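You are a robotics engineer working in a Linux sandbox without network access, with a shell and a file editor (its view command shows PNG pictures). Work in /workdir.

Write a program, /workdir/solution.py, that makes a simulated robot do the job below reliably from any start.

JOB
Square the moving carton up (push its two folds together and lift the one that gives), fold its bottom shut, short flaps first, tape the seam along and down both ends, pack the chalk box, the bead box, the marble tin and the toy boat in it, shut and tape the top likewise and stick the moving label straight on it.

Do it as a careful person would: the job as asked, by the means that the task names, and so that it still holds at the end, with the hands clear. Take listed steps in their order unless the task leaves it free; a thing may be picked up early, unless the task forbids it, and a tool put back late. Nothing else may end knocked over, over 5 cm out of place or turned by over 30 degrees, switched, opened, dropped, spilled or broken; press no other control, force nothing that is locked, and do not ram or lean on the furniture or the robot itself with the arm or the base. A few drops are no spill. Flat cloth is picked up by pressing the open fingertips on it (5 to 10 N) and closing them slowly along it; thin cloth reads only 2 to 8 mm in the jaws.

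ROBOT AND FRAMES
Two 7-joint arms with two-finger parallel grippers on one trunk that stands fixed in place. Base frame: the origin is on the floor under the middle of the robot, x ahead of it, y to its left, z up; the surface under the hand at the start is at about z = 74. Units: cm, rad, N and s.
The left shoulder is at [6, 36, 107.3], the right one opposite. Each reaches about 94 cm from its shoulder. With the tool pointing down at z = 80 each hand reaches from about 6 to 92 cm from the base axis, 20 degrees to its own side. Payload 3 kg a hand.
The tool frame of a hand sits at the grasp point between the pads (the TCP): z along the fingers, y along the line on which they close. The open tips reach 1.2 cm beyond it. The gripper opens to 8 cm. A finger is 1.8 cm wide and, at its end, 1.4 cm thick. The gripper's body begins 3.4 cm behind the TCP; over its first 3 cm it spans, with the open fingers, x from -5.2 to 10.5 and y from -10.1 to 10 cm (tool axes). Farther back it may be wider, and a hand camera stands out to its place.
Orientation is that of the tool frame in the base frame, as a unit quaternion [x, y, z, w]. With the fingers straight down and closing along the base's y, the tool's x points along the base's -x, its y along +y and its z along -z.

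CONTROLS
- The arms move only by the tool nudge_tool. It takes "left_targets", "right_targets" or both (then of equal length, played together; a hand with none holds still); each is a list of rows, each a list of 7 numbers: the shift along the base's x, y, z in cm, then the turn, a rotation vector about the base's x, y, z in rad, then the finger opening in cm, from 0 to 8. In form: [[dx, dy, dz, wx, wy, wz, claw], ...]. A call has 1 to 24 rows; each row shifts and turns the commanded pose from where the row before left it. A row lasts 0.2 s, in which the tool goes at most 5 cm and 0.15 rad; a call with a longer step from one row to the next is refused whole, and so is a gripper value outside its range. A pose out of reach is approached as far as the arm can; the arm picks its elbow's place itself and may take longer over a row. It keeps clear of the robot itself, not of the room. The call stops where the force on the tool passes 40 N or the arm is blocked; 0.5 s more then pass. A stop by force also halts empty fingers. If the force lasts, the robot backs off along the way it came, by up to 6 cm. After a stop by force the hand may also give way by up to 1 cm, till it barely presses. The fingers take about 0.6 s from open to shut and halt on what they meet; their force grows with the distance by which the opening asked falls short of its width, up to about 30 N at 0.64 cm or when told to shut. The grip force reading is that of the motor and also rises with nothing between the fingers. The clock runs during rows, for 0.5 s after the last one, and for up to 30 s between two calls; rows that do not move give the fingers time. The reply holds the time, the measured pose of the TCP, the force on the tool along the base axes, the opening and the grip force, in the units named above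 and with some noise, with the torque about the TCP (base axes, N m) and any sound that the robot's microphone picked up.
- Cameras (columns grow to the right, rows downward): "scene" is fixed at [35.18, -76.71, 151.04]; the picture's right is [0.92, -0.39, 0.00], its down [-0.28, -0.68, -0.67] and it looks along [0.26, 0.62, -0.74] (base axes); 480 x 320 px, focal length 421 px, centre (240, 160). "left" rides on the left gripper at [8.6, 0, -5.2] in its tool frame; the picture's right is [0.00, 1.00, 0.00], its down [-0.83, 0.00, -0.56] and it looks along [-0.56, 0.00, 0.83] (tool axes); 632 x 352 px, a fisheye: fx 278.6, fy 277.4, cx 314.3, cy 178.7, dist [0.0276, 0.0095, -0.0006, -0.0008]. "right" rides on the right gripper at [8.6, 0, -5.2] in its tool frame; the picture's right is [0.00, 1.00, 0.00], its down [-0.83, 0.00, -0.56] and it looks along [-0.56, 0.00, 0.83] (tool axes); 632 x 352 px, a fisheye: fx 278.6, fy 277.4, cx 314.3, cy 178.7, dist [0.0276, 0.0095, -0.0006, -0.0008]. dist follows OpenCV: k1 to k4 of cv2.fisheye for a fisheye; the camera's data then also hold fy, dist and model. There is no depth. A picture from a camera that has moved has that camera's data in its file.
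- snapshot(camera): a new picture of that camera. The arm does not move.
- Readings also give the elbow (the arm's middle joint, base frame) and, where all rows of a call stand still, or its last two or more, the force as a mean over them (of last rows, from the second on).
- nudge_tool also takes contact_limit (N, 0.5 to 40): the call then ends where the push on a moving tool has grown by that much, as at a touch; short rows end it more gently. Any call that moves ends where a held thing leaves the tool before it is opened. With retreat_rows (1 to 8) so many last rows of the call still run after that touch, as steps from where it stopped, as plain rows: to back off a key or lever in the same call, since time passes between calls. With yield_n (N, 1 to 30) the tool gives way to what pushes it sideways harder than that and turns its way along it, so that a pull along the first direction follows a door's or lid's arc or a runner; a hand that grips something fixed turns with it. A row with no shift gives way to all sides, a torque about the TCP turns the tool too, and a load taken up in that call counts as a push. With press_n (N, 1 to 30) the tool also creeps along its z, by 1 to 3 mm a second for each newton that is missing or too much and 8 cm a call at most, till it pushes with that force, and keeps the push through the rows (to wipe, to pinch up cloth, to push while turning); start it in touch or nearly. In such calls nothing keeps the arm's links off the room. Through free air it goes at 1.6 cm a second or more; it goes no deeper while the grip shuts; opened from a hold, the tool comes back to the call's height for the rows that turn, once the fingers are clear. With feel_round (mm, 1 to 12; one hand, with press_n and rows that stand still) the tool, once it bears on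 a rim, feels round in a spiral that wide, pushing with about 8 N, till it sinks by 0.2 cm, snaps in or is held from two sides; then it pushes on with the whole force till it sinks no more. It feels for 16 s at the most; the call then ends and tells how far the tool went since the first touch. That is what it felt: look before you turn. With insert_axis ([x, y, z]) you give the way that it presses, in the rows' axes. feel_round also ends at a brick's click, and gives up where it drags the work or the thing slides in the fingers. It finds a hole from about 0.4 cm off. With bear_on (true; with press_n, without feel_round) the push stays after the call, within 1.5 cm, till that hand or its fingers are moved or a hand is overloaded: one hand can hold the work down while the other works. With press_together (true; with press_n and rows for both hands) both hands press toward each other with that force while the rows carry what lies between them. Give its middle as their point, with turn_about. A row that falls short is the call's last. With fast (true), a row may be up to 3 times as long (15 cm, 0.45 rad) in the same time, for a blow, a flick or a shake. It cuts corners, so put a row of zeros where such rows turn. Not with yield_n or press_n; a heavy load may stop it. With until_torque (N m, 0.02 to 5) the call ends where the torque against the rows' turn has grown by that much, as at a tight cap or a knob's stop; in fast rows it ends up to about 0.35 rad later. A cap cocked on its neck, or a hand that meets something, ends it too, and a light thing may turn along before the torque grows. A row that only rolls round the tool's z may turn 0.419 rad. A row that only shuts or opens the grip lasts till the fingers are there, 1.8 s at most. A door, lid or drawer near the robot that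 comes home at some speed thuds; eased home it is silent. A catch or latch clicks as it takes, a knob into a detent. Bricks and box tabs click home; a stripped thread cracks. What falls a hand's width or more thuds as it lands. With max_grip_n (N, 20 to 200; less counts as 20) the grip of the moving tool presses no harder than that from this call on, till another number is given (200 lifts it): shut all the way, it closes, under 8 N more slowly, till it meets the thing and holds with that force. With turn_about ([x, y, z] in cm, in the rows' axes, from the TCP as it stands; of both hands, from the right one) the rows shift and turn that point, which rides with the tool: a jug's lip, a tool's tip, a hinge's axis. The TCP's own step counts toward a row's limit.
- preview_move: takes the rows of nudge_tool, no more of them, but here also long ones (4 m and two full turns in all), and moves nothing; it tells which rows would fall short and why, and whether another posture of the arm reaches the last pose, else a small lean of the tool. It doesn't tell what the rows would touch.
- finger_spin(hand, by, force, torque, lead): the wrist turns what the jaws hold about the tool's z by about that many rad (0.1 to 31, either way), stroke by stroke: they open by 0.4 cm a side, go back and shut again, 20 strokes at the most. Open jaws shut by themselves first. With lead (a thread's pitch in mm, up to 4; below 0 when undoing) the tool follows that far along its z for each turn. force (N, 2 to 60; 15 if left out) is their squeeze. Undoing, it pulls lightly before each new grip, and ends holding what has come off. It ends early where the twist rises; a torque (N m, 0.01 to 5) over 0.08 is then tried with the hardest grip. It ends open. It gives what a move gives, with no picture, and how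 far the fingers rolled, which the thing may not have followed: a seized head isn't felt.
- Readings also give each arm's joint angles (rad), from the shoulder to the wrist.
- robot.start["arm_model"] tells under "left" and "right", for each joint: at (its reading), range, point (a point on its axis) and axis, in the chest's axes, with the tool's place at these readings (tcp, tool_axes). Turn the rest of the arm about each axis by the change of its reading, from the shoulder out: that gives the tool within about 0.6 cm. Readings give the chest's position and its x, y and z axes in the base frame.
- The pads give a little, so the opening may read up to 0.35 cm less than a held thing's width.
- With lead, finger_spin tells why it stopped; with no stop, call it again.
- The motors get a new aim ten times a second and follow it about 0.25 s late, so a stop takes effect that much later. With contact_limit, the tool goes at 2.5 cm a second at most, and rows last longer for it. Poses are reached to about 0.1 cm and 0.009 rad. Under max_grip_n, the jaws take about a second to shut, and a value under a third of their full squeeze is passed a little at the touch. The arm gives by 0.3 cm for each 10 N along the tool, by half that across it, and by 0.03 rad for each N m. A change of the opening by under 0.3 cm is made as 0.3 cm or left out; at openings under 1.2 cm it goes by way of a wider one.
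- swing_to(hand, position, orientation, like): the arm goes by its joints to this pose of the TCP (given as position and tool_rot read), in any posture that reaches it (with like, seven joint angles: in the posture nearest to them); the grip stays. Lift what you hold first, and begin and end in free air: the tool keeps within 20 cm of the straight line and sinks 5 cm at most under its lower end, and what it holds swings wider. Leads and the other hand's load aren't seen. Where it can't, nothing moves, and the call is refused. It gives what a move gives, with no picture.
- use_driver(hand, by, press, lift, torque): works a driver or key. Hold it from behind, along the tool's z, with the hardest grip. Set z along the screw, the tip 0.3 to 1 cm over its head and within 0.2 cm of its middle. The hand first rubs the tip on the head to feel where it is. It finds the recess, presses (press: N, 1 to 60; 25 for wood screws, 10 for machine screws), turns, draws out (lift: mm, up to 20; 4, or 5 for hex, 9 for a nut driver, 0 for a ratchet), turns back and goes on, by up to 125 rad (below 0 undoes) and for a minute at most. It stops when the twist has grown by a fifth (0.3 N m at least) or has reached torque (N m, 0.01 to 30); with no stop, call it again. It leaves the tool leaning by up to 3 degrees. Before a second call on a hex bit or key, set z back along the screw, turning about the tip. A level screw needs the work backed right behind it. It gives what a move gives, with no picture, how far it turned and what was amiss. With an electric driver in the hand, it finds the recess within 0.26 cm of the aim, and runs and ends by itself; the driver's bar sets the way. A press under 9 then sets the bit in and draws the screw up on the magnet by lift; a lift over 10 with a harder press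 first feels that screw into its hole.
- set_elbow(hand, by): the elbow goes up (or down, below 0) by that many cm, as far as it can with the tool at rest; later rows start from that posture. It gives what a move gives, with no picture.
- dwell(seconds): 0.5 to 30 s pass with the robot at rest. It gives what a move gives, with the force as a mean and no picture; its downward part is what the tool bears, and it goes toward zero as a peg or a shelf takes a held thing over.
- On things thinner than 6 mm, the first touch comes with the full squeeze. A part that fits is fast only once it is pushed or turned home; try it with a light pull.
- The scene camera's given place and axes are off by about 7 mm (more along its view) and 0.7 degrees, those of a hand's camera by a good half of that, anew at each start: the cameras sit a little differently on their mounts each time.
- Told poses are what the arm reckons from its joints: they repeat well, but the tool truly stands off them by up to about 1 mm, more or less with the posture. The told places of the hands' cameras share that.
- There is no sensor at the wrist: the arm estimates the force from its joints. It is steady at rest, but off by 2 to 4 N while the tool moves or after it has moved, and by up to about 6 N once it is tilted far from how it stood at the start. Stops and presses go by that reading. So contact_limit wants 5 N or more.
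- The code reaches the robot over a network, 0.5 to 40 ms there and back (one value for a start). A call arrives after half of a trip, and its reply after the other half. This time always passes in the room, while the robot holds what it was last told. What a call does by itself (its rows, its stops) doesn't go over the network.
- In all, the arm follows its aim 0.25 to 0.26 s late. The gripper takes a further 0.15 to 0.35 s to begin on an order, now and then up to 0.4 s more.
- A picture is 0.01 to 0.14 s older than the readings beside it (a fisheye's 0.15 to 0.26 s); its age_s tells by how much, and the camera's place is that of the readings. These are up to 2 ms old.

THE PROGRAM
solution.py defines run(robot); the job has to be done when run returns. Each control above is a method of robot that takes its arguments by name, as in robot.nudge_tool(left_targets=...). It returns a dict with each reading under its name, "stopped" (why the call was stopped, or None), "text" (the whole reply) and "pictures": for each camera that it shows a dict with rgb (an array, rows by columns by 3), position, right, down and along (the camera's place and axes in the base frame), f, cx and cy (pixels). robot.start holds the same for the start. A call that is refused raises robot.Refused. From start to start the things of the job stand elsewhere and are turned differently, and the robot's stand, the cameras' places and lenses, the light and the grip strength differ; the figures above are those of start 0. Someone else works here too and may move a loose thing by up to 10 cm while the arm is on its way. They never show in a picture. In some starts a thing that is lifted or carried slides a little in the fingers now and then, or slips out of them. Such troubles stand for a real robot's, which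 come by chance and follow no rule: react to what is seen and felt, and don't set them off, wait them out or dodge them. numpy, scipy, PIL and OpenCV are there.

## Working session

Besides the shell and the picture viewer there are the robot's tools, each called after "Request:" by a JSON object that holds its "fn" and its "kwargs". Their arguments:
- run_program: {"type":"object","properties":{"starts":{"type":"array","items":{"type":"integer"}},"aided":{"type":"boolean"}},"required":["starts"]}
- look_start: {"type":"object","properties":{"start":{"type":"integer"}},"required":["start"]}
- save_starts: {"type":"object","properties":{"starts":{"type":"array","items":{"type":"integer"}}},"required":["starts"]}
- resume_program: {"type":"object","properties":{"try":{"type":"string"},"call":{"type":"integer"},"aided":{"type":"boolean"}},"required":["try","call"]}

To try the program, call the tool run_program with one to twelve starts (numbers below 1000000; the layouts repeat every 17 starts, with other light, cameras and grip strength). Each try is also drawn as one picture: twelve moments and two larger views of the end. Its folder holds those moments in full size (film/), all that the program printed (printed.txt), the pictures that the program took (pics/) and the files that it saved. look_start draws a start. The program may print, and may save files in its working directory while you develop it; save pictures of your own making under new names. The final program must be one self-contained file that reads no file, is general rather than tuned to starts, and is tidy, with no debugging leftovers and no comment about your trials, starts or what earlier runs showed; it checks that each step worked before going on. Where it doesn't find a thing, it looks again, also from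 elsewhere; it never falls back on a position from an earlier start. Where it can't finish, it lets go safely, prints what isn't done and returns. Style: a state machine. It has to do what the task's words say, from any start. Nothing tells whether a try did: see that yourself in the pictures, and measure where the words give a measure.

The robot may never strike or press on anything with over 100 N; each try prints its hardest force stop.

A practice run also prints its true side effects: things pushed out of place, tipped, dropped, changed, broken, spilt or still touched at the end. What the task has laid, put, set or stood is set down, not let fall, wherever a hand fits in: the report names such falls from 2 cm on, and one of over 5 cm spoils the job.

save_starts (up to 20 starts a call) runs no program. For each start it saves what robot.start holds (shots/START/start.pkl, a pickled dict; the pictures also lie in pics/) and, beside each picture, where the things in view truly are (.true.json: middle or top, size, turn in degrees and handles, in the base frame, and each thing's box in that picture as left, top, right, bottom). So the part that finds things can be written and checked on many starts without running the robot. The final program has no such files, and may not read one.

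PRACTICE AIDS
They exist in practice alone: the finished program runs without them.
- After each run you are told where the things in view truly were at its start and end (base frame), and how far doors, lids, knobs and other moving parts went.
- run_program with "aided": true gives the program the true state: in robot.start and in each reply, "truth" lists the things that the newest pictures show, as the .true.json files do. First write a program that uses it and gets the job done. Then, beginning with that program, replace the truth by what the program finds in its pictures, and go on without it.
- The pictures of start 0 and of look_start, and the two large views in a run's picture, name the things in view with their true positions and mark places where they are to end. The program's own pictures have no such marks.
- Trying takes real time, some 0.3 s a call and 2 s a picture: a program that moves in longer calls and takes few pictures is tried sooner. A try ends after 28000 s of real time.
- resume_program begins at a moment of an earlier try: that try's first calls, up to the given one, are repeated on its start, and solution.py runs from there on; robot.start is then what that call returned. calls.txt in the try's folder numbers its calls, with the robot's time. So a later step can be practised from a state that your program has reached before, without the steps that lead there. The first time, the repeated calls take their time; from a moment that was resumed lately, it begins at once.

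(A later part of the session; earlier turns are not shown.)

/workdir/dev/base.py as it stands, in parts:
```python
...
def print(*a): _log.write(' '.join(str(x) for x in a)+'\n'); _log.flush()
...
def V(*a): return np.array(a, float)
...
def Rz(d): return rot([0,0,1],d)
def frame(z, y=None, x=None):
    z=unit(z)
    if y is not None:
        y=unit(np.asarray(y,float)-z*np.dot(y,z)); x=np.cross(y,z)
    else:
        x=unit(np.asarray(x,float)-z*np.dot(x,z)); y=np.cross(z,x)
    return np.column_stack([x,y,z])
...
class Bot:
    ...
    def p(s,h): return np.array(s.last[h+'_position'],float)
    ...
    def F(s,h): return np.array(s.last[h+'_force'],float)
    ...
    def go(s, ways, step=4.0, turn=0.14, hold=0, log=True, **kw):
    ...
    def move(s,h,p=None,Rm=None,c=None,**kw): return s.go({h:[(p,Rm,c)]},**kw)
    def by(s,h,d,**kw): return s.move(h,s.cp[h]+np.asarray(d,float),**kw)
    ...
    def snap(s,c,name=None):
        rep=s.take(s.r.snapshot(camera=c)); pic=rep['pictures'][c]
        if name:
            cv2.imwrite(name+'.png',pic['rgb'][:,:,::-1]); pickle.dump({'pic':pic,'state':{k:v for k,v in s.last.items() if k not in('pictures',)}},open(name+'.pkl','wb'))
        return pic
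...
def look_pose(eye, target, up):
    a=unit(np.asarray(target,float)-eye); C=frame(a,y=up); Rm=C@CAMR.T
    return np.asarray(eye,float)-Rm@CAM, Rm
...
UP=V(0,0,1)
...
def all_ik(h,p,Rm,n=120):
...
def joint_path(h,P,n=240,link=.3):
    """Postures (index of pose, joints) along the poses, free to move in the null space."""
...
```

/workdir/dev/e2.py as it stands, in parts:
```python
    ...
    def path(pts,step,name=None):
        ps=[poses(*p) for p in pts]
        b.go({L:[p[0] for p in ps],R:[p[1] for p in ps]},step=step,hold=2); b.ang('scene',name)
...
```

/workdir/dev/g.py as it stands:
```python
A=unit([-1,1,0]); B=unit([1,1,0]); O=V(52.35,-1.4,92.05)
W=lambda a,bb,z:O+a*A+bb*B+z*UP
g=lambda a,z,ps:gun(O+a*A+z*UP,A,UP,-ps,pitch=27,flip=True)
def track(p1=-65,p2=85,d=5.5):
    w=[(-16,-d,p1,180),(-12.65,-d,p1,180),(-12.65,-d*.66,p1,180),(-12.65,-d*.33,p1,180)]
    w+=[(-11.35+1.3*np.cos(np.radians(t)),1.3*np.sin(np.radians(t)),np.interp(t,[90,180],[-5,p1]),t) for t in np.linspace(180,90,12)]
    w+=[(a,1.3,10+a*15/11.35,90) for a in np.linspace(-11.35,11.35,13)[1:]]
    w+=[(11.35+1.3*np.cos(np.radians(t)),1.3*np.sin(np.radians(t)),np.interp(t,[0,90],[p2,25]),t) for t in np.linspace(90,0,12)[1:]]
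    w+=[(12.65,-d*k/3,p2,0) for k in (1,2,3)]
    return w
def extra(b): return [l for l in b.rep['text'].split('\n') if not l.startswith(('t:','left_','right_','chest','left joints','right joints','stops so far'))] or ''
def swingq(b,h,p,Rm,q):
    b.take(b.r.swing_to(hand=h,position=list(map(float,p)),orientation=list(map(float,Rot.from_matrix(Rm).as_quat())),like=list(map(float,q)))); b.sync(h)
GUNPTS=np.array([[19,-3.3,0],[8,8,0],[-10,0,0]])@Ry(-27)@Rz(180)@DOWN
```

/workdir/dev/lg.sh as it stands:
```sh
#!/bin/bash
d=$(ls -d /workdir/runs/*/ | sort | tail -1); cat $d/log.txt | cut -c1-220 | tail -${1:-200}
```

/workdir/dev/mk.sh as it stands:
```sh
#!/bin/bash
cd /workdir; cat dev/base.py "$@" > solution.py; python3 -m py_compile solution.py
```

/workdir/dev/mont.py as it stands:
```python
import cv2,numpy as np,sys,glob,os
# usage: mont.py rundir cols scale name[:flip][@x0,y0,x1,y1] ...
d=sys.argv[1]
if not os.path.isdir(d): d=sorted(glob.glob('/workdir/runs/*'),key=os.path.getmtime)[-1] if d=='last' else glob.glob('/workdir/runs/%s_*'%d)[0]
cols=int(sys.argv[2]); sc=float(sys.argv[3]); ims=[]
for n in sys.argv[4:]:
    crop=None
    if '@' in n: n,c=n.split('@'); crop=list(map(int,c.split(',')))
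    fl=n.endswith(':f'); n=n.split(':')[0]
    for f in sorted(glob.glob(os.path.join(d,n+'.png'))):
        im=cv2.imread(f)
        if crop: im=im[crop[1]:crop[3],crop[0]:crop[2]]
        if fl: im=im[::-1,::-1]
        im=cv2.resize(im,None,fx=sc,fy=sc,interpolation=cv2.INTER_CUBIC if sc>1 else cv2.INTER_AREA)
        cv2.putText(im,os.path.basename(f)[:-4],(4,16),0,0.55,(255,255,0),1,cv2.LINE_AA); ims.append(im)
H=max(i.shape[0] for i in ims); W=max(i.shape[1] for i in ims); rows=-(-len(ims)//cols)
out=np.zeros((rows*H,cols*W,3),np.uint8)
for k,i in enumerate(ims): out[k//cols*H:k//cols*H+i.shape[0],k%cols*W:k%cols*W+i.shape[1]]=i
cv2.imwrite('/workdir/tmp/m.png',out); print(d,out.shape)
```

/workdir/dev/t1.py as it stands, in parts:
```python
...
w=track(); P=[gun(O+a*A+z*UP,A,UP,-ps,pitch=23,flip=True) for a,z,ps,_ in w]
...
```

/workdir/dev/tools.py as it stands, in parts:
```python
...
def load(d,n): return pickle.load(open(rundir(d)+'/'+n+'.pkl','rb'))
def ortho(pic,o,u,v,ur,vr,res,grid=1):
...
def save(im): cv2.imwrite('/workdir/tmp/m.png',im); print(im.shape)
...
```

```bash
cd /workdir; cut -c1-200 runs/035_start5/log.txt; cut -c1-200 runs/034_start5/log.txt; ls runs/038_start5/film runs/00[345]*/*.png
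```

```text
#1 L[47.1 4.0 93.3] e[0.0 0.0 0.3] F[0.3 3.3 25.5] o6.8
      at (-15, -8, -20) Fa 0.1 Fb 0.8 Fz -2.9 tq -0.34 
      at (-15, -8, -20) Fa 1.3 Fb 0.6 Fz -3.0 tq -0.43 
      at (-12.6, -8, -20) Fa -0.1 Fb 1.4 Fz -2.5 tq -0.49 
      at (-12.6, -6.5, -20) Fa 2.0 Fb 0.4 Fz -3.5 tq -0.59 
      at (-12.2, -6.5, -20) Fa -1.9 Fb 1.2 Fz -2.0 tq -0.79 
      at (-12.2, -5.0, -20) Fa -1.8 Fb 0.8 Fz -3.8 tq -0.87 
      at (-11.8, -5.0, -20) Fa -3.1 Fb 2.1 Fz -1.3 tq -0.93 
      at (-11.8, -3.5, -20) Fa -1.8 Fb 1.1 Fz -3.2 tq -0.88 
      at (-19, -3.5, -20) Fa 1.7 Fb 0.0 Fz -2.3 tq -0.56 
   A bbf=90.3 bw=90.1 fbf=90.3 ftf=1.0 lbf=90.0 lw=89.9 rbf=90.0 ([46.9, -6.8, 86.6], -45.0, 90)
   T red tape gun {'centre': [72.5, -21.5, 99.8], 'size': [30.7, 12.5, 5.8], 'yaw': 135.0, 'tilt': 90, 'foot_top_z': [83.3, 116.4], 'handles': [[73.6, -22.6, 109.2]]}
#11 R[72.5 -21.6 105.3] e[-0.0 -0.0 -0.0] F[-1.2 1.2 -2.3] o2.2 q[-1.2 1.4 1.4 2.0 -1.2 0.2 -3.0]
    taken
      at (-15, -8, -45) Fa -0.0 Fb 1.6 Fz -3.3 tq -0.57 
      at (-12.6, -8, -45) Fa -3.2 Fb 1.5 Fz -2.4 tq -0.92 
      at (-12.6, -6.5, -45) Fa -2.1 Fb -0.1 Fz -2.8 tq -0.86 
      at (-12.3, -6.5, -45) Fa -4.7 Fb 0.5 Fz -3.3 tq -1.03 
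      at (-12.3, -5.0, -45) Fa -2.4 Fb 1.0 Fz -4.5 tq -0.85 
      at (-12.0, -5.0, -45) Fa -4.2 Fb 1.9 Fz -3.8 tq -1.02 
      at (-12.0, -3.5, -45) Fa -0.8 Fb 0.5 Fz -2.9 tq -1.00 
      at (-11.7, -3.5, -45) Fa -5.4 Fb 1.0 Fz -2.9 tq -1.19 ['heard: rip']
      at (-11.7, -2.0, -45) Fa -2.1 Fb 0.5 Fz -2.2 tq -1.14 
      at (-19, -2.0, -45) Fa 0.4 Fb 1.1 Fz -2.8 tq -0.72 
   A bbf=90.3 bw=90.1 fbf=90.3 lbf=90.0 lw=89.9 rbf=90.0 ([46.9, -6.8, 86.6], -45.0, 90)
   T red tape gun {'centre': [75.1, -24.2, 96.1], 'size': [30.7, 12.5, 5.8], 'yaw': 135.0, 'tilt': 90, 'foot_top_z': [80.8, 111.4], 'handles': [[78.9, -27.9, 104.0]]}
#22 R[76.9 -26.0 101.2] e[-0.1 0.0 -0.0] F[0.5 1.0 -2.8] o2.2 q[-1.1 1.7 1.5 1.9 -0.7 0.4 -3.3]
    taken
['stopped', 'text', 't', 'chest position', 'chest axes', 'taken', 'truth', 'pictures', 'arm_model']
#1 L[62.3 8.6 102.1] e[0.0 0.1 0.0] F[2.8 1.1 0.1] o7.0
#2 L[56.5 -3.6 100.1] e[0.0 0.0 0.0] F[0.7 1.5 1.1] o7.0
    left hand out of reach, approached as far as the arm can: row 12 (row 12: joint 1 at its end (1 is at the shoulder); short by 1.5 cm and 0.14 rad)
#3 L[56.4 -3.7 99.8] e[0.0 0.0 0.0] F[1.4 1.8 0.6] o7.0
    left hand out of reach, approached as far as the arm can: row 1 (row 1: joint 1 at its end (1 is at the shoulder); short by 2.8 cm and 0.052 rad) | the left forearm leant
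#5 L[56.4 -3.6 99.8] e[0.5 1.3 7.2] F[1.0 1.4 0.6] o7.0
      at (11, 1.1, 45) Fa 1.2 Fb 1.1 Fz -3.6 tq -0.04 
      at (12.3, 0, 62) Fa 0.4 Fb 1.9 Fz -1.9 tq -0.11 
   A bbf=90.3 bw=90.1 fbf=90.3 lbf=90.0 lw=89.9 rbf=90.0 rw=89.9 ([46.9, -6.9, 86.6], -45.0, 90)
      at (12.2, -1, 62) Fa 1.8 Fb 0.8 Fz -1.7 tq -0.12 
      at (12.1, -3, 62) Fa 1.2 Fb 1.2 Fz -2.7 tq -0.21 
      at (12.1, -6, 62) Fa 0.4 Fb 1.7 Fz -1.9 tq 0.04 
   A bbf=90.2 bw=90.1 fbf=90.2 lbf=89.9 lw=89.9 rbf=89.9 rw=89.9 ([47.1, -7.1, 86.6], -44.0, 90)
      at (12.2, -6, 55) Fa 1.6 Fb 2.0 Fz -3.1 tq -0.10 
      at (12.2, -6, 50) Fa -0.3 Fb 1.6 Fz -2.2 tq -0.03 
      at (12.2, -6, 45) Fa -0.4 Fb 1.8 Fz -3.0 tq -0.18 
      at (12.2, -6, 40) Fa 1.3 Fb 1.3 Fz -3.7 tq -0.16 
      at (12.2, -6, 35) Fa 1.5 Fb 0.9 Fz -2.6 tq -0.17 
      at (16, -6, 35) Fa 0.0 Fb -0.1 Fz -3.1 tq -0.10 ['heard: snap']
   A bbf=90.2 bw=90.1 fbf=90.2 lbf=89.9 lw=89.9 rbf=89.9 rw=89.9 ([47.6, -7.7, 86.6], -44.0, 90)
      at (18, 4, 35) Fa 1.3 Fb 1.1 Fz -3.2 tq -0.08 
   A bbf=90.2 bw=90.1 fbf=90.2 lbf=89.9 lw=89.9 rbf=89.9 rw=89.9 ([47.6, -7.7, 86.6], -44.0, 90)
{'stopped': None, 't': 481.8, 'chest position': [-0.01, 0.02, 107.3], 'chest axes': [[1.0, 0.0, 0.0], [0.0, 1.0, 0.0], [0.0, 0.0, 1.0]], 'taken': '', 'the left forearm leant on something, up to 5 N': 
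#24 L[56.3 -3.5 103.1] e[0.0 0.0 0.0] F[1.7 2.8 2.0] o7.0
    left hand out of reach, approached as far as the arm can: row 2 (row 2: joint 1 at its end (1 is at the shoulder); short by 3.4 cm and 0.0 rad)
#25 L[52.0 -0.2 102.5] e[0.0 0.0 0.0] F[2.3 1.4 0.6] o7.0
    left hand out of reach, approached as far as the arm can: row 3 (row 3: the arm would meet the other arm; short by 2.4 cm and 0.105 rad)
runs/003_start0/film.png
runs/003_start0/gun_top.png
runs/003_start0/gun_top2.png
runs/003_start0/label.png
runs/003_start0/leaf.png
runs/004_start0/c1.png
runs/004_start0/c2.png
runs/004_start0/film.png
runs/004_start0/g1.png
runs/004_start0/g2.png
runs/004_start0/g3.png
runs/004_start0/g4.png
runs/004_start0/g5.png
runs/004_start0/l1.png
runs/005_start0/film.png
runs/005_start0/h1.png
runs/005_start0/h2.png
runs/005_start0/h3.png
runs/005_start0/h4.png
runs/005_start0/h5.png

runs/038_start5/film:
00_364s.png
01_386s.png
02_386s.png
03_408s.png
04_408s.png
05_431s.png
06_431s.png
07_448s.png
08_448s.png
09_473s.png
10_473s.png
11_484s.png
```

View /workdir/runs/038_start5/film.png

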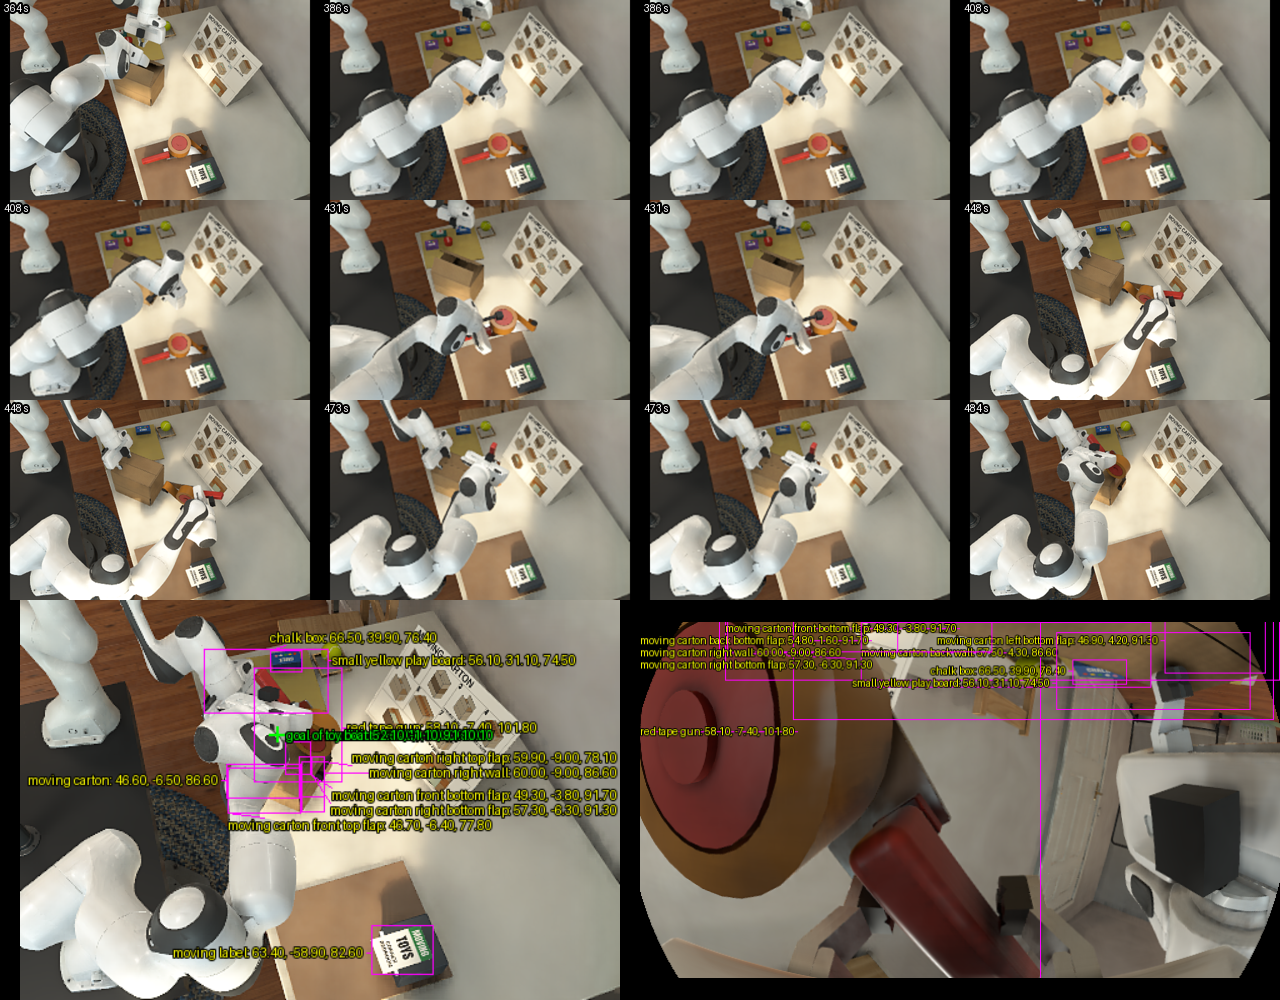

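```bash
cd /workdir; python3 - <<'E'
import sys; sys.path.insert(0,'dev')
from tools import *
d=load('003','gun_top'); pic=d['pic']
import json
t=[x for x in json.load(open('shots/0/pics/000_scene.true.json'))['things'] if 'gun' in x['name']][0]; print(t)
G=Rz(t['yaw']); gp=V(*t['centre'])+G@V(-5,-1.67,0)
ims=[ortho(pic,V(gp[0],gp[1],z),G[:,0],G[:,1],(-12,24),(-7,10),25,grid=2) for z in (80.5,76)]
save(np.vstack(ims))
E
```

```text
Traceback (most recent call last):
  File "<stdin>", line 5, in <module>
IndexError: list index out of range
```

View /workdir/tmp/m.png

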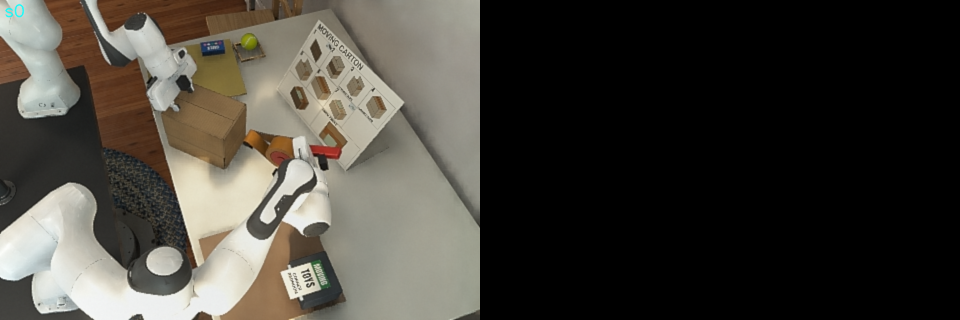

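View /workdir/runs/003_start0/leaf.png

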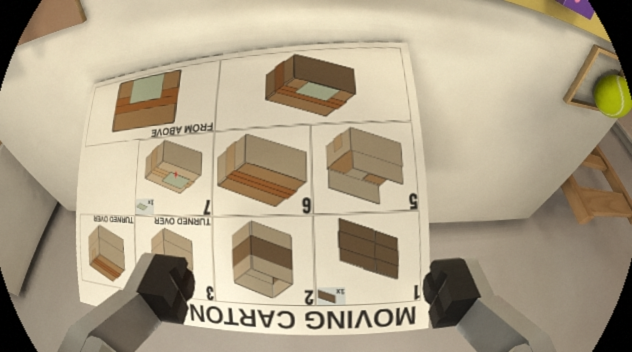

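```bash
cd /workdir; python3 - <<'E'
import sys; sys.path.insert(0,'dev')
from tools import *
d=load('003','gun_top'); pic=d['pic']
import json
t=[x for f in glob.glob('shots/0/pics/*.true.json') for x in json.load(open(f))['things'] if 'gun' in x['name']]; print(t, pic['position'])
print([x for x in d['state'].get('truth',[]) if 'gun' in x['name']])
E
python3 dev/mont.py 005 3 0.66 h1 h2 h3 h4 h5; python3 dev/mont.py 004 3 0.66 g1 g2 g3 g4 g5; cp tmp/m.png tmp/m2.png;  python3 dev/mont.py 005 3 0.66 h1 h2 h3 h4 h5
```

```text
[] [ 59.97 -33.87 101.91]
[{'name': 'red tape gun', 'centre': [62.2, -35.9, 78.0], 'size': [30.7, 12.5, 5.8], 'yaw': -1.0, 'tilt': 0, 'foot_top_z': [75.1, 80.9], 'handles': [[52.8, -37.4, 78.0]]}]
/workdir/runs/005_start0 (464, 1251, 3)
/workdir/runs/004_start0 (464, 1251, 3)
/workdir/runs/005_start0 (464, 1251, 3)
```

View /workdir/tmp/m2.png

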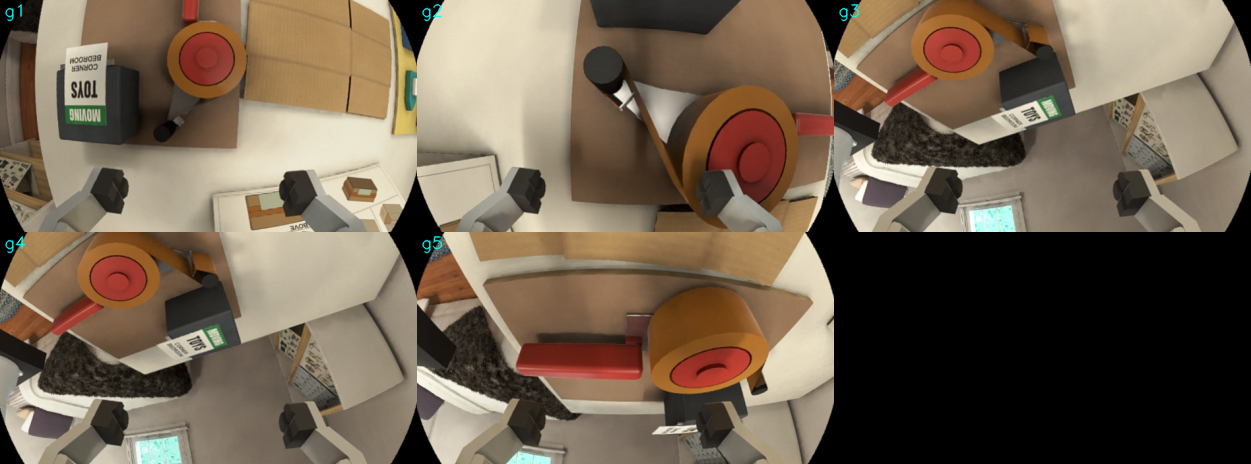

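View /workdir/tmp/m.png

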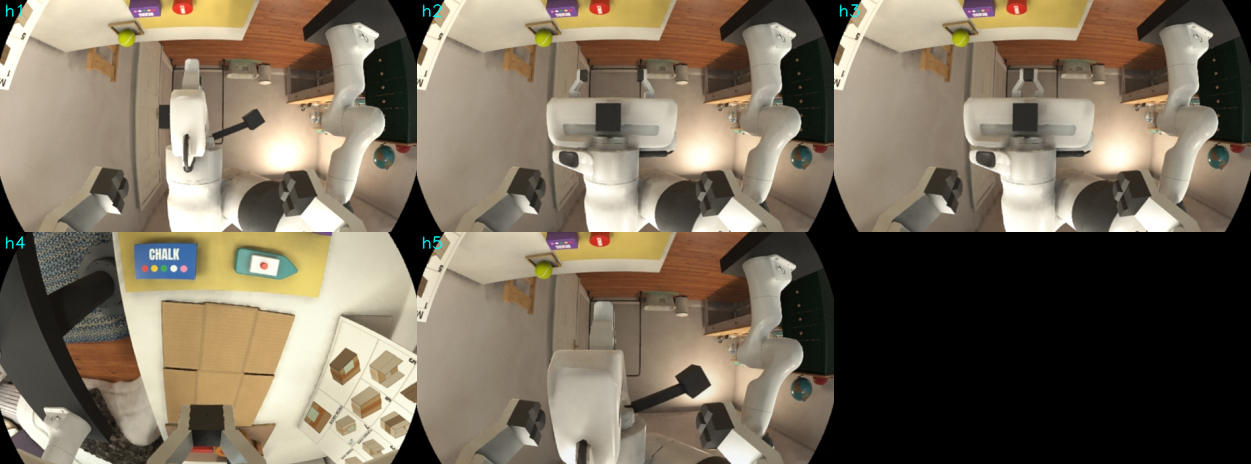

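```bash
cd /workdir; python3 - <<'E'
import sys; sys.path.insert(0,'dev')
from tools import *
G=Rz(-1); gp=V(62.2,-35.9,78)+G@V(-5,-1.67,0)
ims=[]
for n,z in (('g2',80.4),('g2',75.6)):
    pic=load('004',n)['pic']; print(pic['position']-gp)
    ims.append(ortho(pic,V(gp[0],gp[1],z),G[:,0],G[:,1],(-6,24),(-7,10),28,grid=2))
save(np.vstack(ims))
E
```

```text
[17.94 -1.09 14.93]
[17.94 -1.09 14.93]
(952, 840, 3)
```

View /workdir/tmp/m.png

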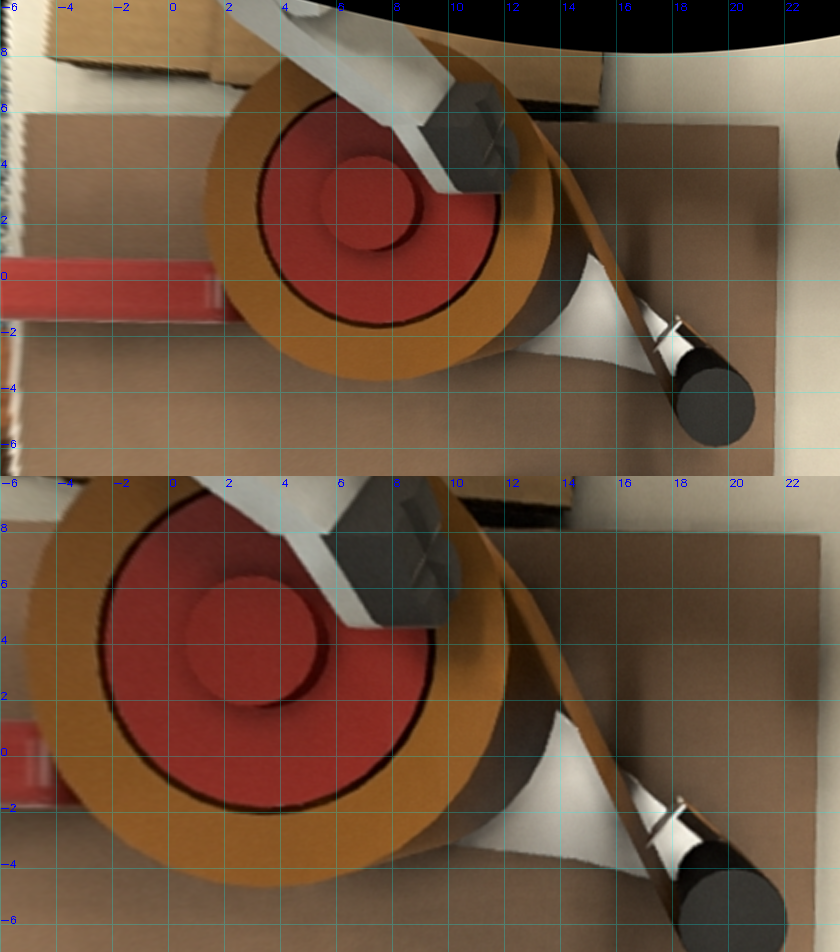

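```bash
cd /workdir; ls runs/034_start5/*.png runs/033_start5/*.png runs/035_start5/*.png; awk '/^def run/{f=1} f' runs/034_start5/solution.py; python3 dev/mont.py 034 3 1.7 '[a-e]@110,40,350,220'
```

```text
runs/033_start5/a.png
runs/033_start5/b.png
runs/033_start5/film.png
runs/033_start5/l0.png
runs/033_start5/l1.png
runs/033_start5/l2.png
runs/034_start5/a.png
runs/034_start5/b.png
runs/034_start5/c.png
runs/034_start5/d.png
runs/034_start5/film.png
runs/034_start5/l0.png
runs/034_start5/l1.png
runs/034_start5/l2.png
runs/035_start5/a20.png
runs/035_start5/a45.png
runs/035_start5/film.png
def run(robot):
    b=Bot(robot); b.claw={L:7,R:0}; at=mk_at(b)
    print([k for k in b.last if not k.startswith(('left','right'))])
    Rs=frame(-UP-.3*B,x=B); RH=frame(-UP+.2*A,x=A)
    b.move(L,W(0,14,10),Rs); b.move(L,W(-5,0,8),RH); b.move(L,W(-5,0,2),RH)
    b.move(L,W(-5,0,.5),RH,step=.3,hold=3); b.snap(L,'l0')
    at((11,1.1,45)); at((11.9,.7,55),(12.3,0,62),name='a')
    at((12.2,-1,62)); at((12.1,-3,62)); at((12.1,-6,62),name='b'); b.snap(L,'l1')
    for ps in (55,50,45,40,35): at((12.2,-6,ps))
    at((16,-6,35),name='c'); at((18,4,35),name='d',step=1.5); print({k:v for k,v in b.last.items() if not k.startswith(('left','right','truth','pic','text','arm'))})
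    b.by(L,10*UP); b.move(L,W(6,0,10),frame(-UP-.3*A,x=A)); b.snap(L,'l2')
/workdir/runs/034_start5 (612, 1224, 3)
```

View /workdir/tmp/m.png

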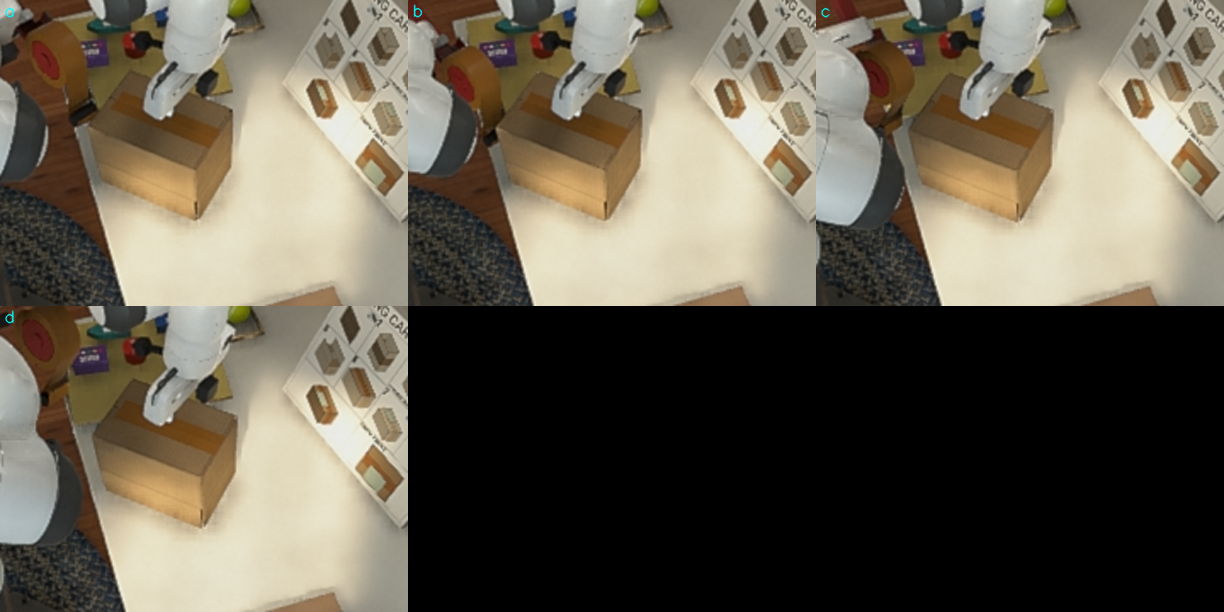

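```bash
cd /workdir; cat >> dev/g.py <<'E'
def roller(b,cam=R):
    b.truth={}; b.snap(cam); t=b.truth['red tape gun']; c=V(*t['centre']); d=c-V(*t['handles'][0]); tcp=b.p(R)
    ang=np.arctan2(d@UP,d@A)+np.arctan2(1.67,9.4); x=A*np.cos(ang)+UP*np.sin(ang); y=np.cross(np.cross(UP,A),x)
    P=c+14.05*x-4.97*y-O; gp=c-5*x-1.67*y-tcp
    return 'roller a%.1f b%.1f z%.1f ps%.1f slip %s'%(P@A,P@B,P[2],-90-np.degrees(ang),gp.round(1))
E
cat > dev/e1.py <<'E'
def run(robot):
    b=Bot(robot); b.claw={L:7,R:0}; F0=b.F(R); T0=V(*b.last['right_wrist_torque'])@B
    def at(*w,step=.4,see=True):
        b.go({R:[g(*x) for x in w]},step=step,turn=.05,hold=2,log=False); F=b.F(R)-F0; e=extra(b)
        print('#',b.n,w[-1],'F',V(F@A,F@B,F[2]),'tq %.2f'%(V(*b.last['right_wrist_torque'])@B-T0),'o%.2f'%b.last['right_opening'],roller(b) if see else '',e)
    at((-14,-5.5,-65)); at((-14,-4.5,-65)); at((-14,-5.5,-65))
    for a in (-12.4,-12.1,-11.9): at((a,-5.5,-65))
    for z in (-4.5,-3.5,-2.5,-1.5,-.5,.5): at((-11.9,z,-65))
    at((-15,.5,-65)); b.snap('scene','a')
E
dev/mk.sh dev/g.py dev/e1.py; grep -n -i "snap" runs/038_start5/calls.txt | head -5
```

```text
4:4 9.7 s snapshot
7:7 15.9 s snapshot
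9:9 20.5 s snapshot
11:11 24.5 s snapshot
13:13 27.9 s snapshot
```

Request:
{"fn": "resume_program", "kwargs": {"try": "038_start5", "call": 220, "aided": true}}

```text
start 5: the program ran to its end; ended at 470 s after 27 calls; force stops 0; side effects: carton back bottom is still touched; carton front bottom is still touched; tape gun is still touched; picture: runs/039_start5/film.png
truly, at the start (base frame, cm): moving carton middle [53.4, -5.2, 74.2], turned -92.0 degrees; chalk box middle [66.5, 39.9, 76.4], turned 172.0 degrees; moving carton inside top [48.9, -5.1, 81.8], turned -92.0 degrees; bead box middle [44.7, 33.2, 76.8], turned 172.0 degrees; marble tin middle [54.9, 32.6, 76.8], turned 85.0 degrees; toy boat middle [51.0, 41.6, 77.0], turned 171.0 degrees; moving label middle [63.4, -58.9, 82.6], turned -91.0 degrees; moving carton back top flap middle [61.8, -20.5, 75.1], turned to 0.0 degrees (shut 90.0, open 0.0); moving carton back wall middle [52.9, -20.2, 75.1], turned to 178.0 degrees (shut 90.0, open 0.0); red tape gun middle [56.6, -42.5, 78.0], turned -1.0 degrees; moving carton back bottom flap middle [44.0, -20.0, 75.1], turned to 0.0 degrees (shut 90.0, open 0.0); moving carton front top flap middle [62.2, -5.5, 74.2], turned to 0.0 degrees (shut 90.0, open 0.0); small yellow play board middle [56.1, 31.1, 74.5], turned 85.0 degrees; moving carton left top flap middle [62.0, -2.0, 74.8], turned to 0.0 degrees (shut 90.0, open 0.0); moving carton left wall middle [53.5, -1.7, 74.8], turned to 2.0 degrees (shut 90.0, open 0.0); small brown play board middle [56.6, -51.0, 74.5], turned -91.0 degrees
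truly, at the end (base frame, cm): moving carton middle [46.7, -6.5, 86.6], turned -45.0 degrees; chalk box middle [66.5, 39.9, 76.4], turned 172.0 degrees; moving carton inside top [52.2, -1.1, 91.1], turned -45.0 degrees; bead box middle [44.7, 33.2, 76.8], turned 172.0 degrees; moving label middle [63.4, -58.9, 82.6], turned -91.0 degrees; red tape gun middle [73.4, -22.6, 93.9], turned 136.0 degrees; moving carton front bottom flap middle [49.4, -3.8, 91.7], turned to 90.3 degrees (shut 90.0, open 0.0); moving carton back bottom flap middle [54.9, 1.6, 91.7], turned to 90.3 degrees (shut 90.0, open 0.0); moving carton back wall middle [57.6, 4.3, 86.6], turned to 90.2 degrees (shut 90.0, open 0.0); moving carton right bottom flap middle [57.4, -6.3, 91.3], turned to 90.0 degrees (shut 90.0, open 0.0); moving carton front top flap middle [46.8, -6.5, 77.8], turned to 1.0 degrees (shut 90.0, open 0.0); moving carton back top flap middle [57.6, 4.2, 77.8], turned to 1.7 degrees (shut 90.0, open 0.0); moving carton right wall middle [60.1, -9.0, 86.6], turned to 89.8 degrees (shut 90.0, open 0.0); moving carton right top flap middle [60.0, -9.1, 78.2], turned to -0.0 degrees (shut 90.0, open 0.0); moving carton leaflet middle [97.2, -5.1, 87.3], turned -78.0 degrees; small yellow play board middle [56.1, 31.1, 74.5], turned 85.0 degrees
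truly, parts that move: moving carton back top flap turns from 90 (shut) to 0 (open) degrees: 0 at the start, 0 to 1.8 on the way, 1.7 at the end; moving carton back wall turns from 90 (shut) to 0 (open) degrees: 178 at the start, 90.2 to 178 on the way, 90.2 at the end; moving carton back bottom flap turns from 90 (shut) to 0 (open) degrees: 0 at the start, 0 to 90.3 on the way, 90.3 at the end; moving carton front top flap turns from 90 (shut) to 0 (open) degrees: 0 at the start, 0 to 1.1 on the way, 1 at the end; moving carton left top flap turns from 90 (shut) to 0 (open) degrees: 0 at the start, 0 to 0 on the way, 0 at the end; moving carton left wall turns from 90 (shut) to 0 (open) degrees: 2 at the start, 2 to 2 on the way, 2 at the end; moving carton front bottom flap turns from 90 (shut) to 0 (open) degrees: 43.8 at the start, 43.8 to 90.3 on the way, 90.3 at the end; moving carton left bottom flap turns from 90 (shut) to 0 (open) degrees: 86.5 at the start, 86.5 to 90 on the way, 90 at the end
```

```bash
cd /workdir; dev/lg.sh; python3 dev/mont.py last 1 3 a@130,60,350,200
```

```text
# 1 (-14, -5.5, -65) F [-1.84 -0.57  0.4 ] tq 0.09 o2.20 roller a-14.1 b-0.1 z-5.6 ps-64.6 slip [-0.1  0.  -0. ] 
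# 3 (-14, -4.5, -65) F [-1.98 -0.99  0.1 ] tq 0.15 o2.20 roller a-14.1 b-0.1 z-4.6 ps-64.6 slip [-0. -0. -0.] 
# 5 (-14, -5.5, -65) F [-2.26 -0.    0.3 ] tq -0.01 o2.20 roller a-14.1 b-0.1 z-5.5 ps-64.8 slip [-0.1  0.  -0.1] 
# 7 (-12.4, -5.5, -65) F [-1.91 -0.64  0.6 ] tq 0.06 o2.20 roller a-12.4 b-0.2 z-5.8 ps-64.3 slip [-0.1 -0.  -0.1] 
# 9 (-12.1, -5.5, -65) F [-5.02 -0.78  1.1 ] tq -0.05 o2.20 roller a-12.4 b-0.1 z-5.7 ps-64.1 slip [-0.  0. -0.] 
# 11 (-11.9, -5.5, -65) F [-8.41  1.63  1.6 ] tq -0.11 o2.20 roller a-12.4 b-0.2 z-5.8 ps-63.8 slip [-0.1 -0.  -0. ] 
# 13 (-11.9, -4.5, -65) F [-5.37 -0.85  1.6 ] tq -0.22 o2.20 roller a-12.3 b-0.2 z-4.9 ps-63.8 slip [-0.  0. -0.] ['heard: rip']
# 15 (-11.9, -3.5, -65) F [-4.31 -1.91  0.6 ] tq -0.33 o2.20 roller a-12.3 b-0.2 z-3.9 ps-63.6 slip [-0.1 -0.  -0.1] 
# 17 (-11.9, -2.5, -65) F [-4.17 -1.48  0.6 ] tq -0.33 o2.20 roller a-12.3 b-0.2 z-3.0 ps-63.3 slip [-0.1  0.  -0.1] 
# 19 (-11.9, -1.5, -65) F [-5.66 -0.14 -1.1 ] tq -0.29 o2.20 roller a-12.3 b-0.2 z-2.1 ps-63.3 slip [-0.   0.  -0.1] ['heard: rip']
# 21 (-11.9, -0.5, -65) F [-5.94 -1.41 -0.4 ] tq -0.20 o2.20 roller a-12.3 b-0.2 z-1.1 ps-63.1 slip [-0.1  0.  -0. ] 
# 23 (-11.9, 0.5, -65) F [-1.34 -1.34 -0.5 ] tq 0.08 o2.20 roller a-11.9 b-0.1 z0.2 ps-64.3 slip [-0.1 -0.  -0.1] 
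# 25 (-15, 0.5, -65) F [-1.2  -0.92  1.8 ] tq -0.06 o2.20 roller a-15.1 b-0.1 z0.2 ps-64.1 slip [-0. -0. -0.] 
/workdir/runs/039_start5 (420, 660, 3)
```

View /workdir/tmp/m.png

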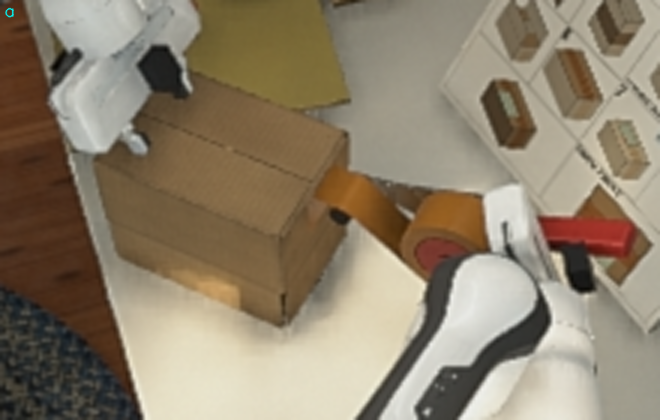

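```bash
cd /workdir; cat > dev/e1.py <<'E'
def run(robot):
    global O
    O=O+.35*A
    b=Bot(robot); b.claw={L:7,R:0}; F0=b.F(R)+V(1.4,-1.4,0); T0=V(*b.last['right_wrist_torque'])@B; b.showq=True
    def rep(w,see):
        F=b.F(R)-F0; e=extra(b)
        print('#',b.n,w,'F',V(F@A,F@B,F[2]),'tq %.2f'%(V(*b.last['right_wrist_torque'])@B-T0),'o%.2f'%b.last['right_opening'],V(*b.last['right_joint angles']).round(1),roller(b) if see else '',e)
    def at(*w,step=.5,see=False):
        b.go({R:[g(*x) for x in w]},step=step,turn=.08,hold=2,log=False); rep(w[-1],see)
    at((-13,-5.5,-65),(-12.1,-5.5,-65)); at((-12.1,-3,-70),(-12.1,0,-75),see=True); at((-12.1,1.2,-75),(-12,2,-75))
    w=[(-12+1*k,2,-75+80*k) for k in np.linspace(0,1,13)]
    P=[g(*x) for x in w]+[g(*x[:3]) for x in track()[17:]]; J=[q for i,q in joint_path(R,P) if i==12][-1]
    q=V(*b.last['right_joint angles'])
    for k in np.linspace(0,1,7)[1:]:
        p,Rm=g(-12+k,2,-75+80*k); Q=all_ik(R,p,Rm,400); qq=Q[np.argmin(np.linalg.norm(Q-(q+(J-q)*k),axis=1))]
        swingq(b,R,p,Rm,qq); rep(k,False)
    at((-11,.9,5),step=.3,see=True); at((-1,.9,10),step=1); b.snap(L,'l0')
    RS=frame(-UP,x=B)
    b.go({L:[(b.cp[L]+5*UP,),(W(10,16,8),RS,0)]})
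    at((5,.9,15),step=1); at((11.2,.9,22),step=1,see=True)
    b.go({L:[(W(-5,16,8),),(W(-5,5,4),),(W(-5,5,1.6),)]}); b.go({L:[(W(-5,5,.7),)]},step=.3,hold=2)
    at((12,.9,25),(13,1,40),(13.2,.2,80)); at((12.2,0,85),step=.3,see=True); at((12.2,-3,85)); at((12.2,-5.5,85),see=True); b.snap('scene','a')
    for ps in (70,60,50,40,30): at((12.6,-5.5,ps))
    for a in (14,16,18,20,23): at((a,-5.5,30))
    at((23,6,30),step=2); b.by(L,10*UP)
    b.move(L,*look_pose(W(-24,6,14),W(-11,0,-2),UP+.01*A)) if 0 else None
    b.snap('scene','b'); b.snap(L,'l1')
E
dev/mk.sh dev/g.py dev/e1.py
```

```text
(no output)
```

Request:
{"fn": "resume_program", "kwargs": {"try": "038_start5", "call": 220, "aided": true}}

```text
start 5: the program ran to its end; ended at 524 s after 42 calls; force stops 0; side effects: tape gun is still touched; picture: runs/040_start5/film.png
truly, at the start (base frame, cm): moving carton middle [53.4, -5.2, 74.2], turned -92.0 degrees; chalk box middle [66.5, 39.9, 76.4], turned 172.0 degrees; moving carton inside top [48.9, -5.1, 81.8], turned -92.0 degrees; bead box middle [44.7, 33.2, 76.8], turned 172.0 degrees; marble tin middle [54.9, 32.6, 76.8], turned 85.0 degrees; toy boat middle [51.0, 41.6, 77.0], turned 171.0 degrees; moving label middle [63.4, -58.9, 82.6], turned -91.0 degrees; moving carton back top flap middle [61.8, -20.5, 75.1], turned to 0.0 degrees (shut 90.0, open 0.0); moving carton back wall middle [52.9, -20.2, 75.1], turned to 178.0 degrees (shut 90.0, open 0.0); red tape gun middle [56.6, -42.5, 78.0], turned -1.0 degrees; moving carton back bottom flap middle [44.0, -20.0, 75.1], turned to 0.0 degrees (shut 90.0, open 0.0); moving carton front top flap middle [62.2, -5.5, 74.2], turned to 0.0 degrees (shut 90.0, open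 0.0); small yellow play board middle [56.1, 31.1, 74.5], turned 85.0 degrees; moving carton left top flap middle [62.0, -2.0, 74.8], turned to 0.0 degrees (shut 90.0, open 0.0); moving carton left wall middle [53.5, -1.7, 74.8], turned to 2.0 degrees (shut 90.0, open 0.0); small brown play board middle [56.6, -51.0, 74.5], turned -91.0 degrees
truly, at the end (base frame, cm): moving carton middle [47.1, -7.0, 86.6], turned -45.0 degrees; chalk box middle [66.5, 39.9, 76.4], turned 172.0 degrees; moving carton inside top [52.6, -1.6, 91.1], turned -45.0 degrees; bead box middle [44.7, 33.2, 76.8], turned 172.0 degrees; marble tin middle [54.9, 32.6, 76.8], turned 85.0 degrees; toy boat middle [51.0, 41.6, 77.0], turned 171.0 degrees; moving label middle [63.4, -58.9, 82.6], turned -91.0 degrees; red tape gun middle [33.6, 16.6, 112.8], turned -55.0 degrees; moving carton back bottom flap middle [55.3, 1.1, 91.7], turned to 90.2 degrees (shut 90.0, open 0.0); moving carton right bottom flap middle [57.8, -6.8, 91.3], turned to 89.9 degrees (shut 90.0, open 0.0); moving carton front bottom flap middle [49.8, -4.3, 91.7], turned to 90.2 degrees (shut 90.0, open 0.0); moving carton left bottom flap middle [47.4, 3.6, 91.3], turned to 89.9 degrees (shut 90.0, open 0.0); moving carton back wall middle [58.0, 3.8, 86.6], turned to 90.2 degrees (shut 90.0, open 0.0); moving carton right wall middle [60.5, -9.5, 86.6], turned to 89.8 degrees (shut 90.0, open 0.0); moving carton left wall middle [44.7, 6.3, 86.6], turned to 89.8 degrees (shut 90.0, open 0.0); moving carton back top flap middle [58.0, 3.8, 77.8], turned to 1.4 degrees (shut 90.0, open 0.0)
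truly, parts that move: moving carton back top flap turns from 90 (shut) to 0 (open) degrees: 0 at the start, 0 to 1.4 on the way, 1.4 at the end; moving carton back wall turns from 90 (shut) to 0 (open) degrees: 178 at the start, 90.2 to 178 on the way, 90.2 at the end; moving carton back bottom flap turns from 90 (shut) to 0 (open) degrees: 0 at the start, 0 to 90.3 on the way, 90.2 at the end; moving carton front top flap turns from 90 (shut) to 0 (open) degrees: 0 at the start, 0 to 1 on the way, 1 at the end; moving carton left top flap turns from 90 (shut) to 0 (open) degrees: 0 at the start, 0 to 0 on the way, -0 at the end; moving carton left wall turns from 90 (shut) to 0 (open) degrees: 2 at the start, 2 to 89.8 on the way, 89.8 at the end; moving carton left bottom flap turns from 90 (shut) to 0 (open) degrees: 90 at the start, 89.9 to 90 on the way, 89.9 at the end; moving carton front bottom flap turns from 90 (shut) to 0 (open) degrees: 90.3 at the start, 90.2 to 90.3 on the way, 90.2 at the end
```

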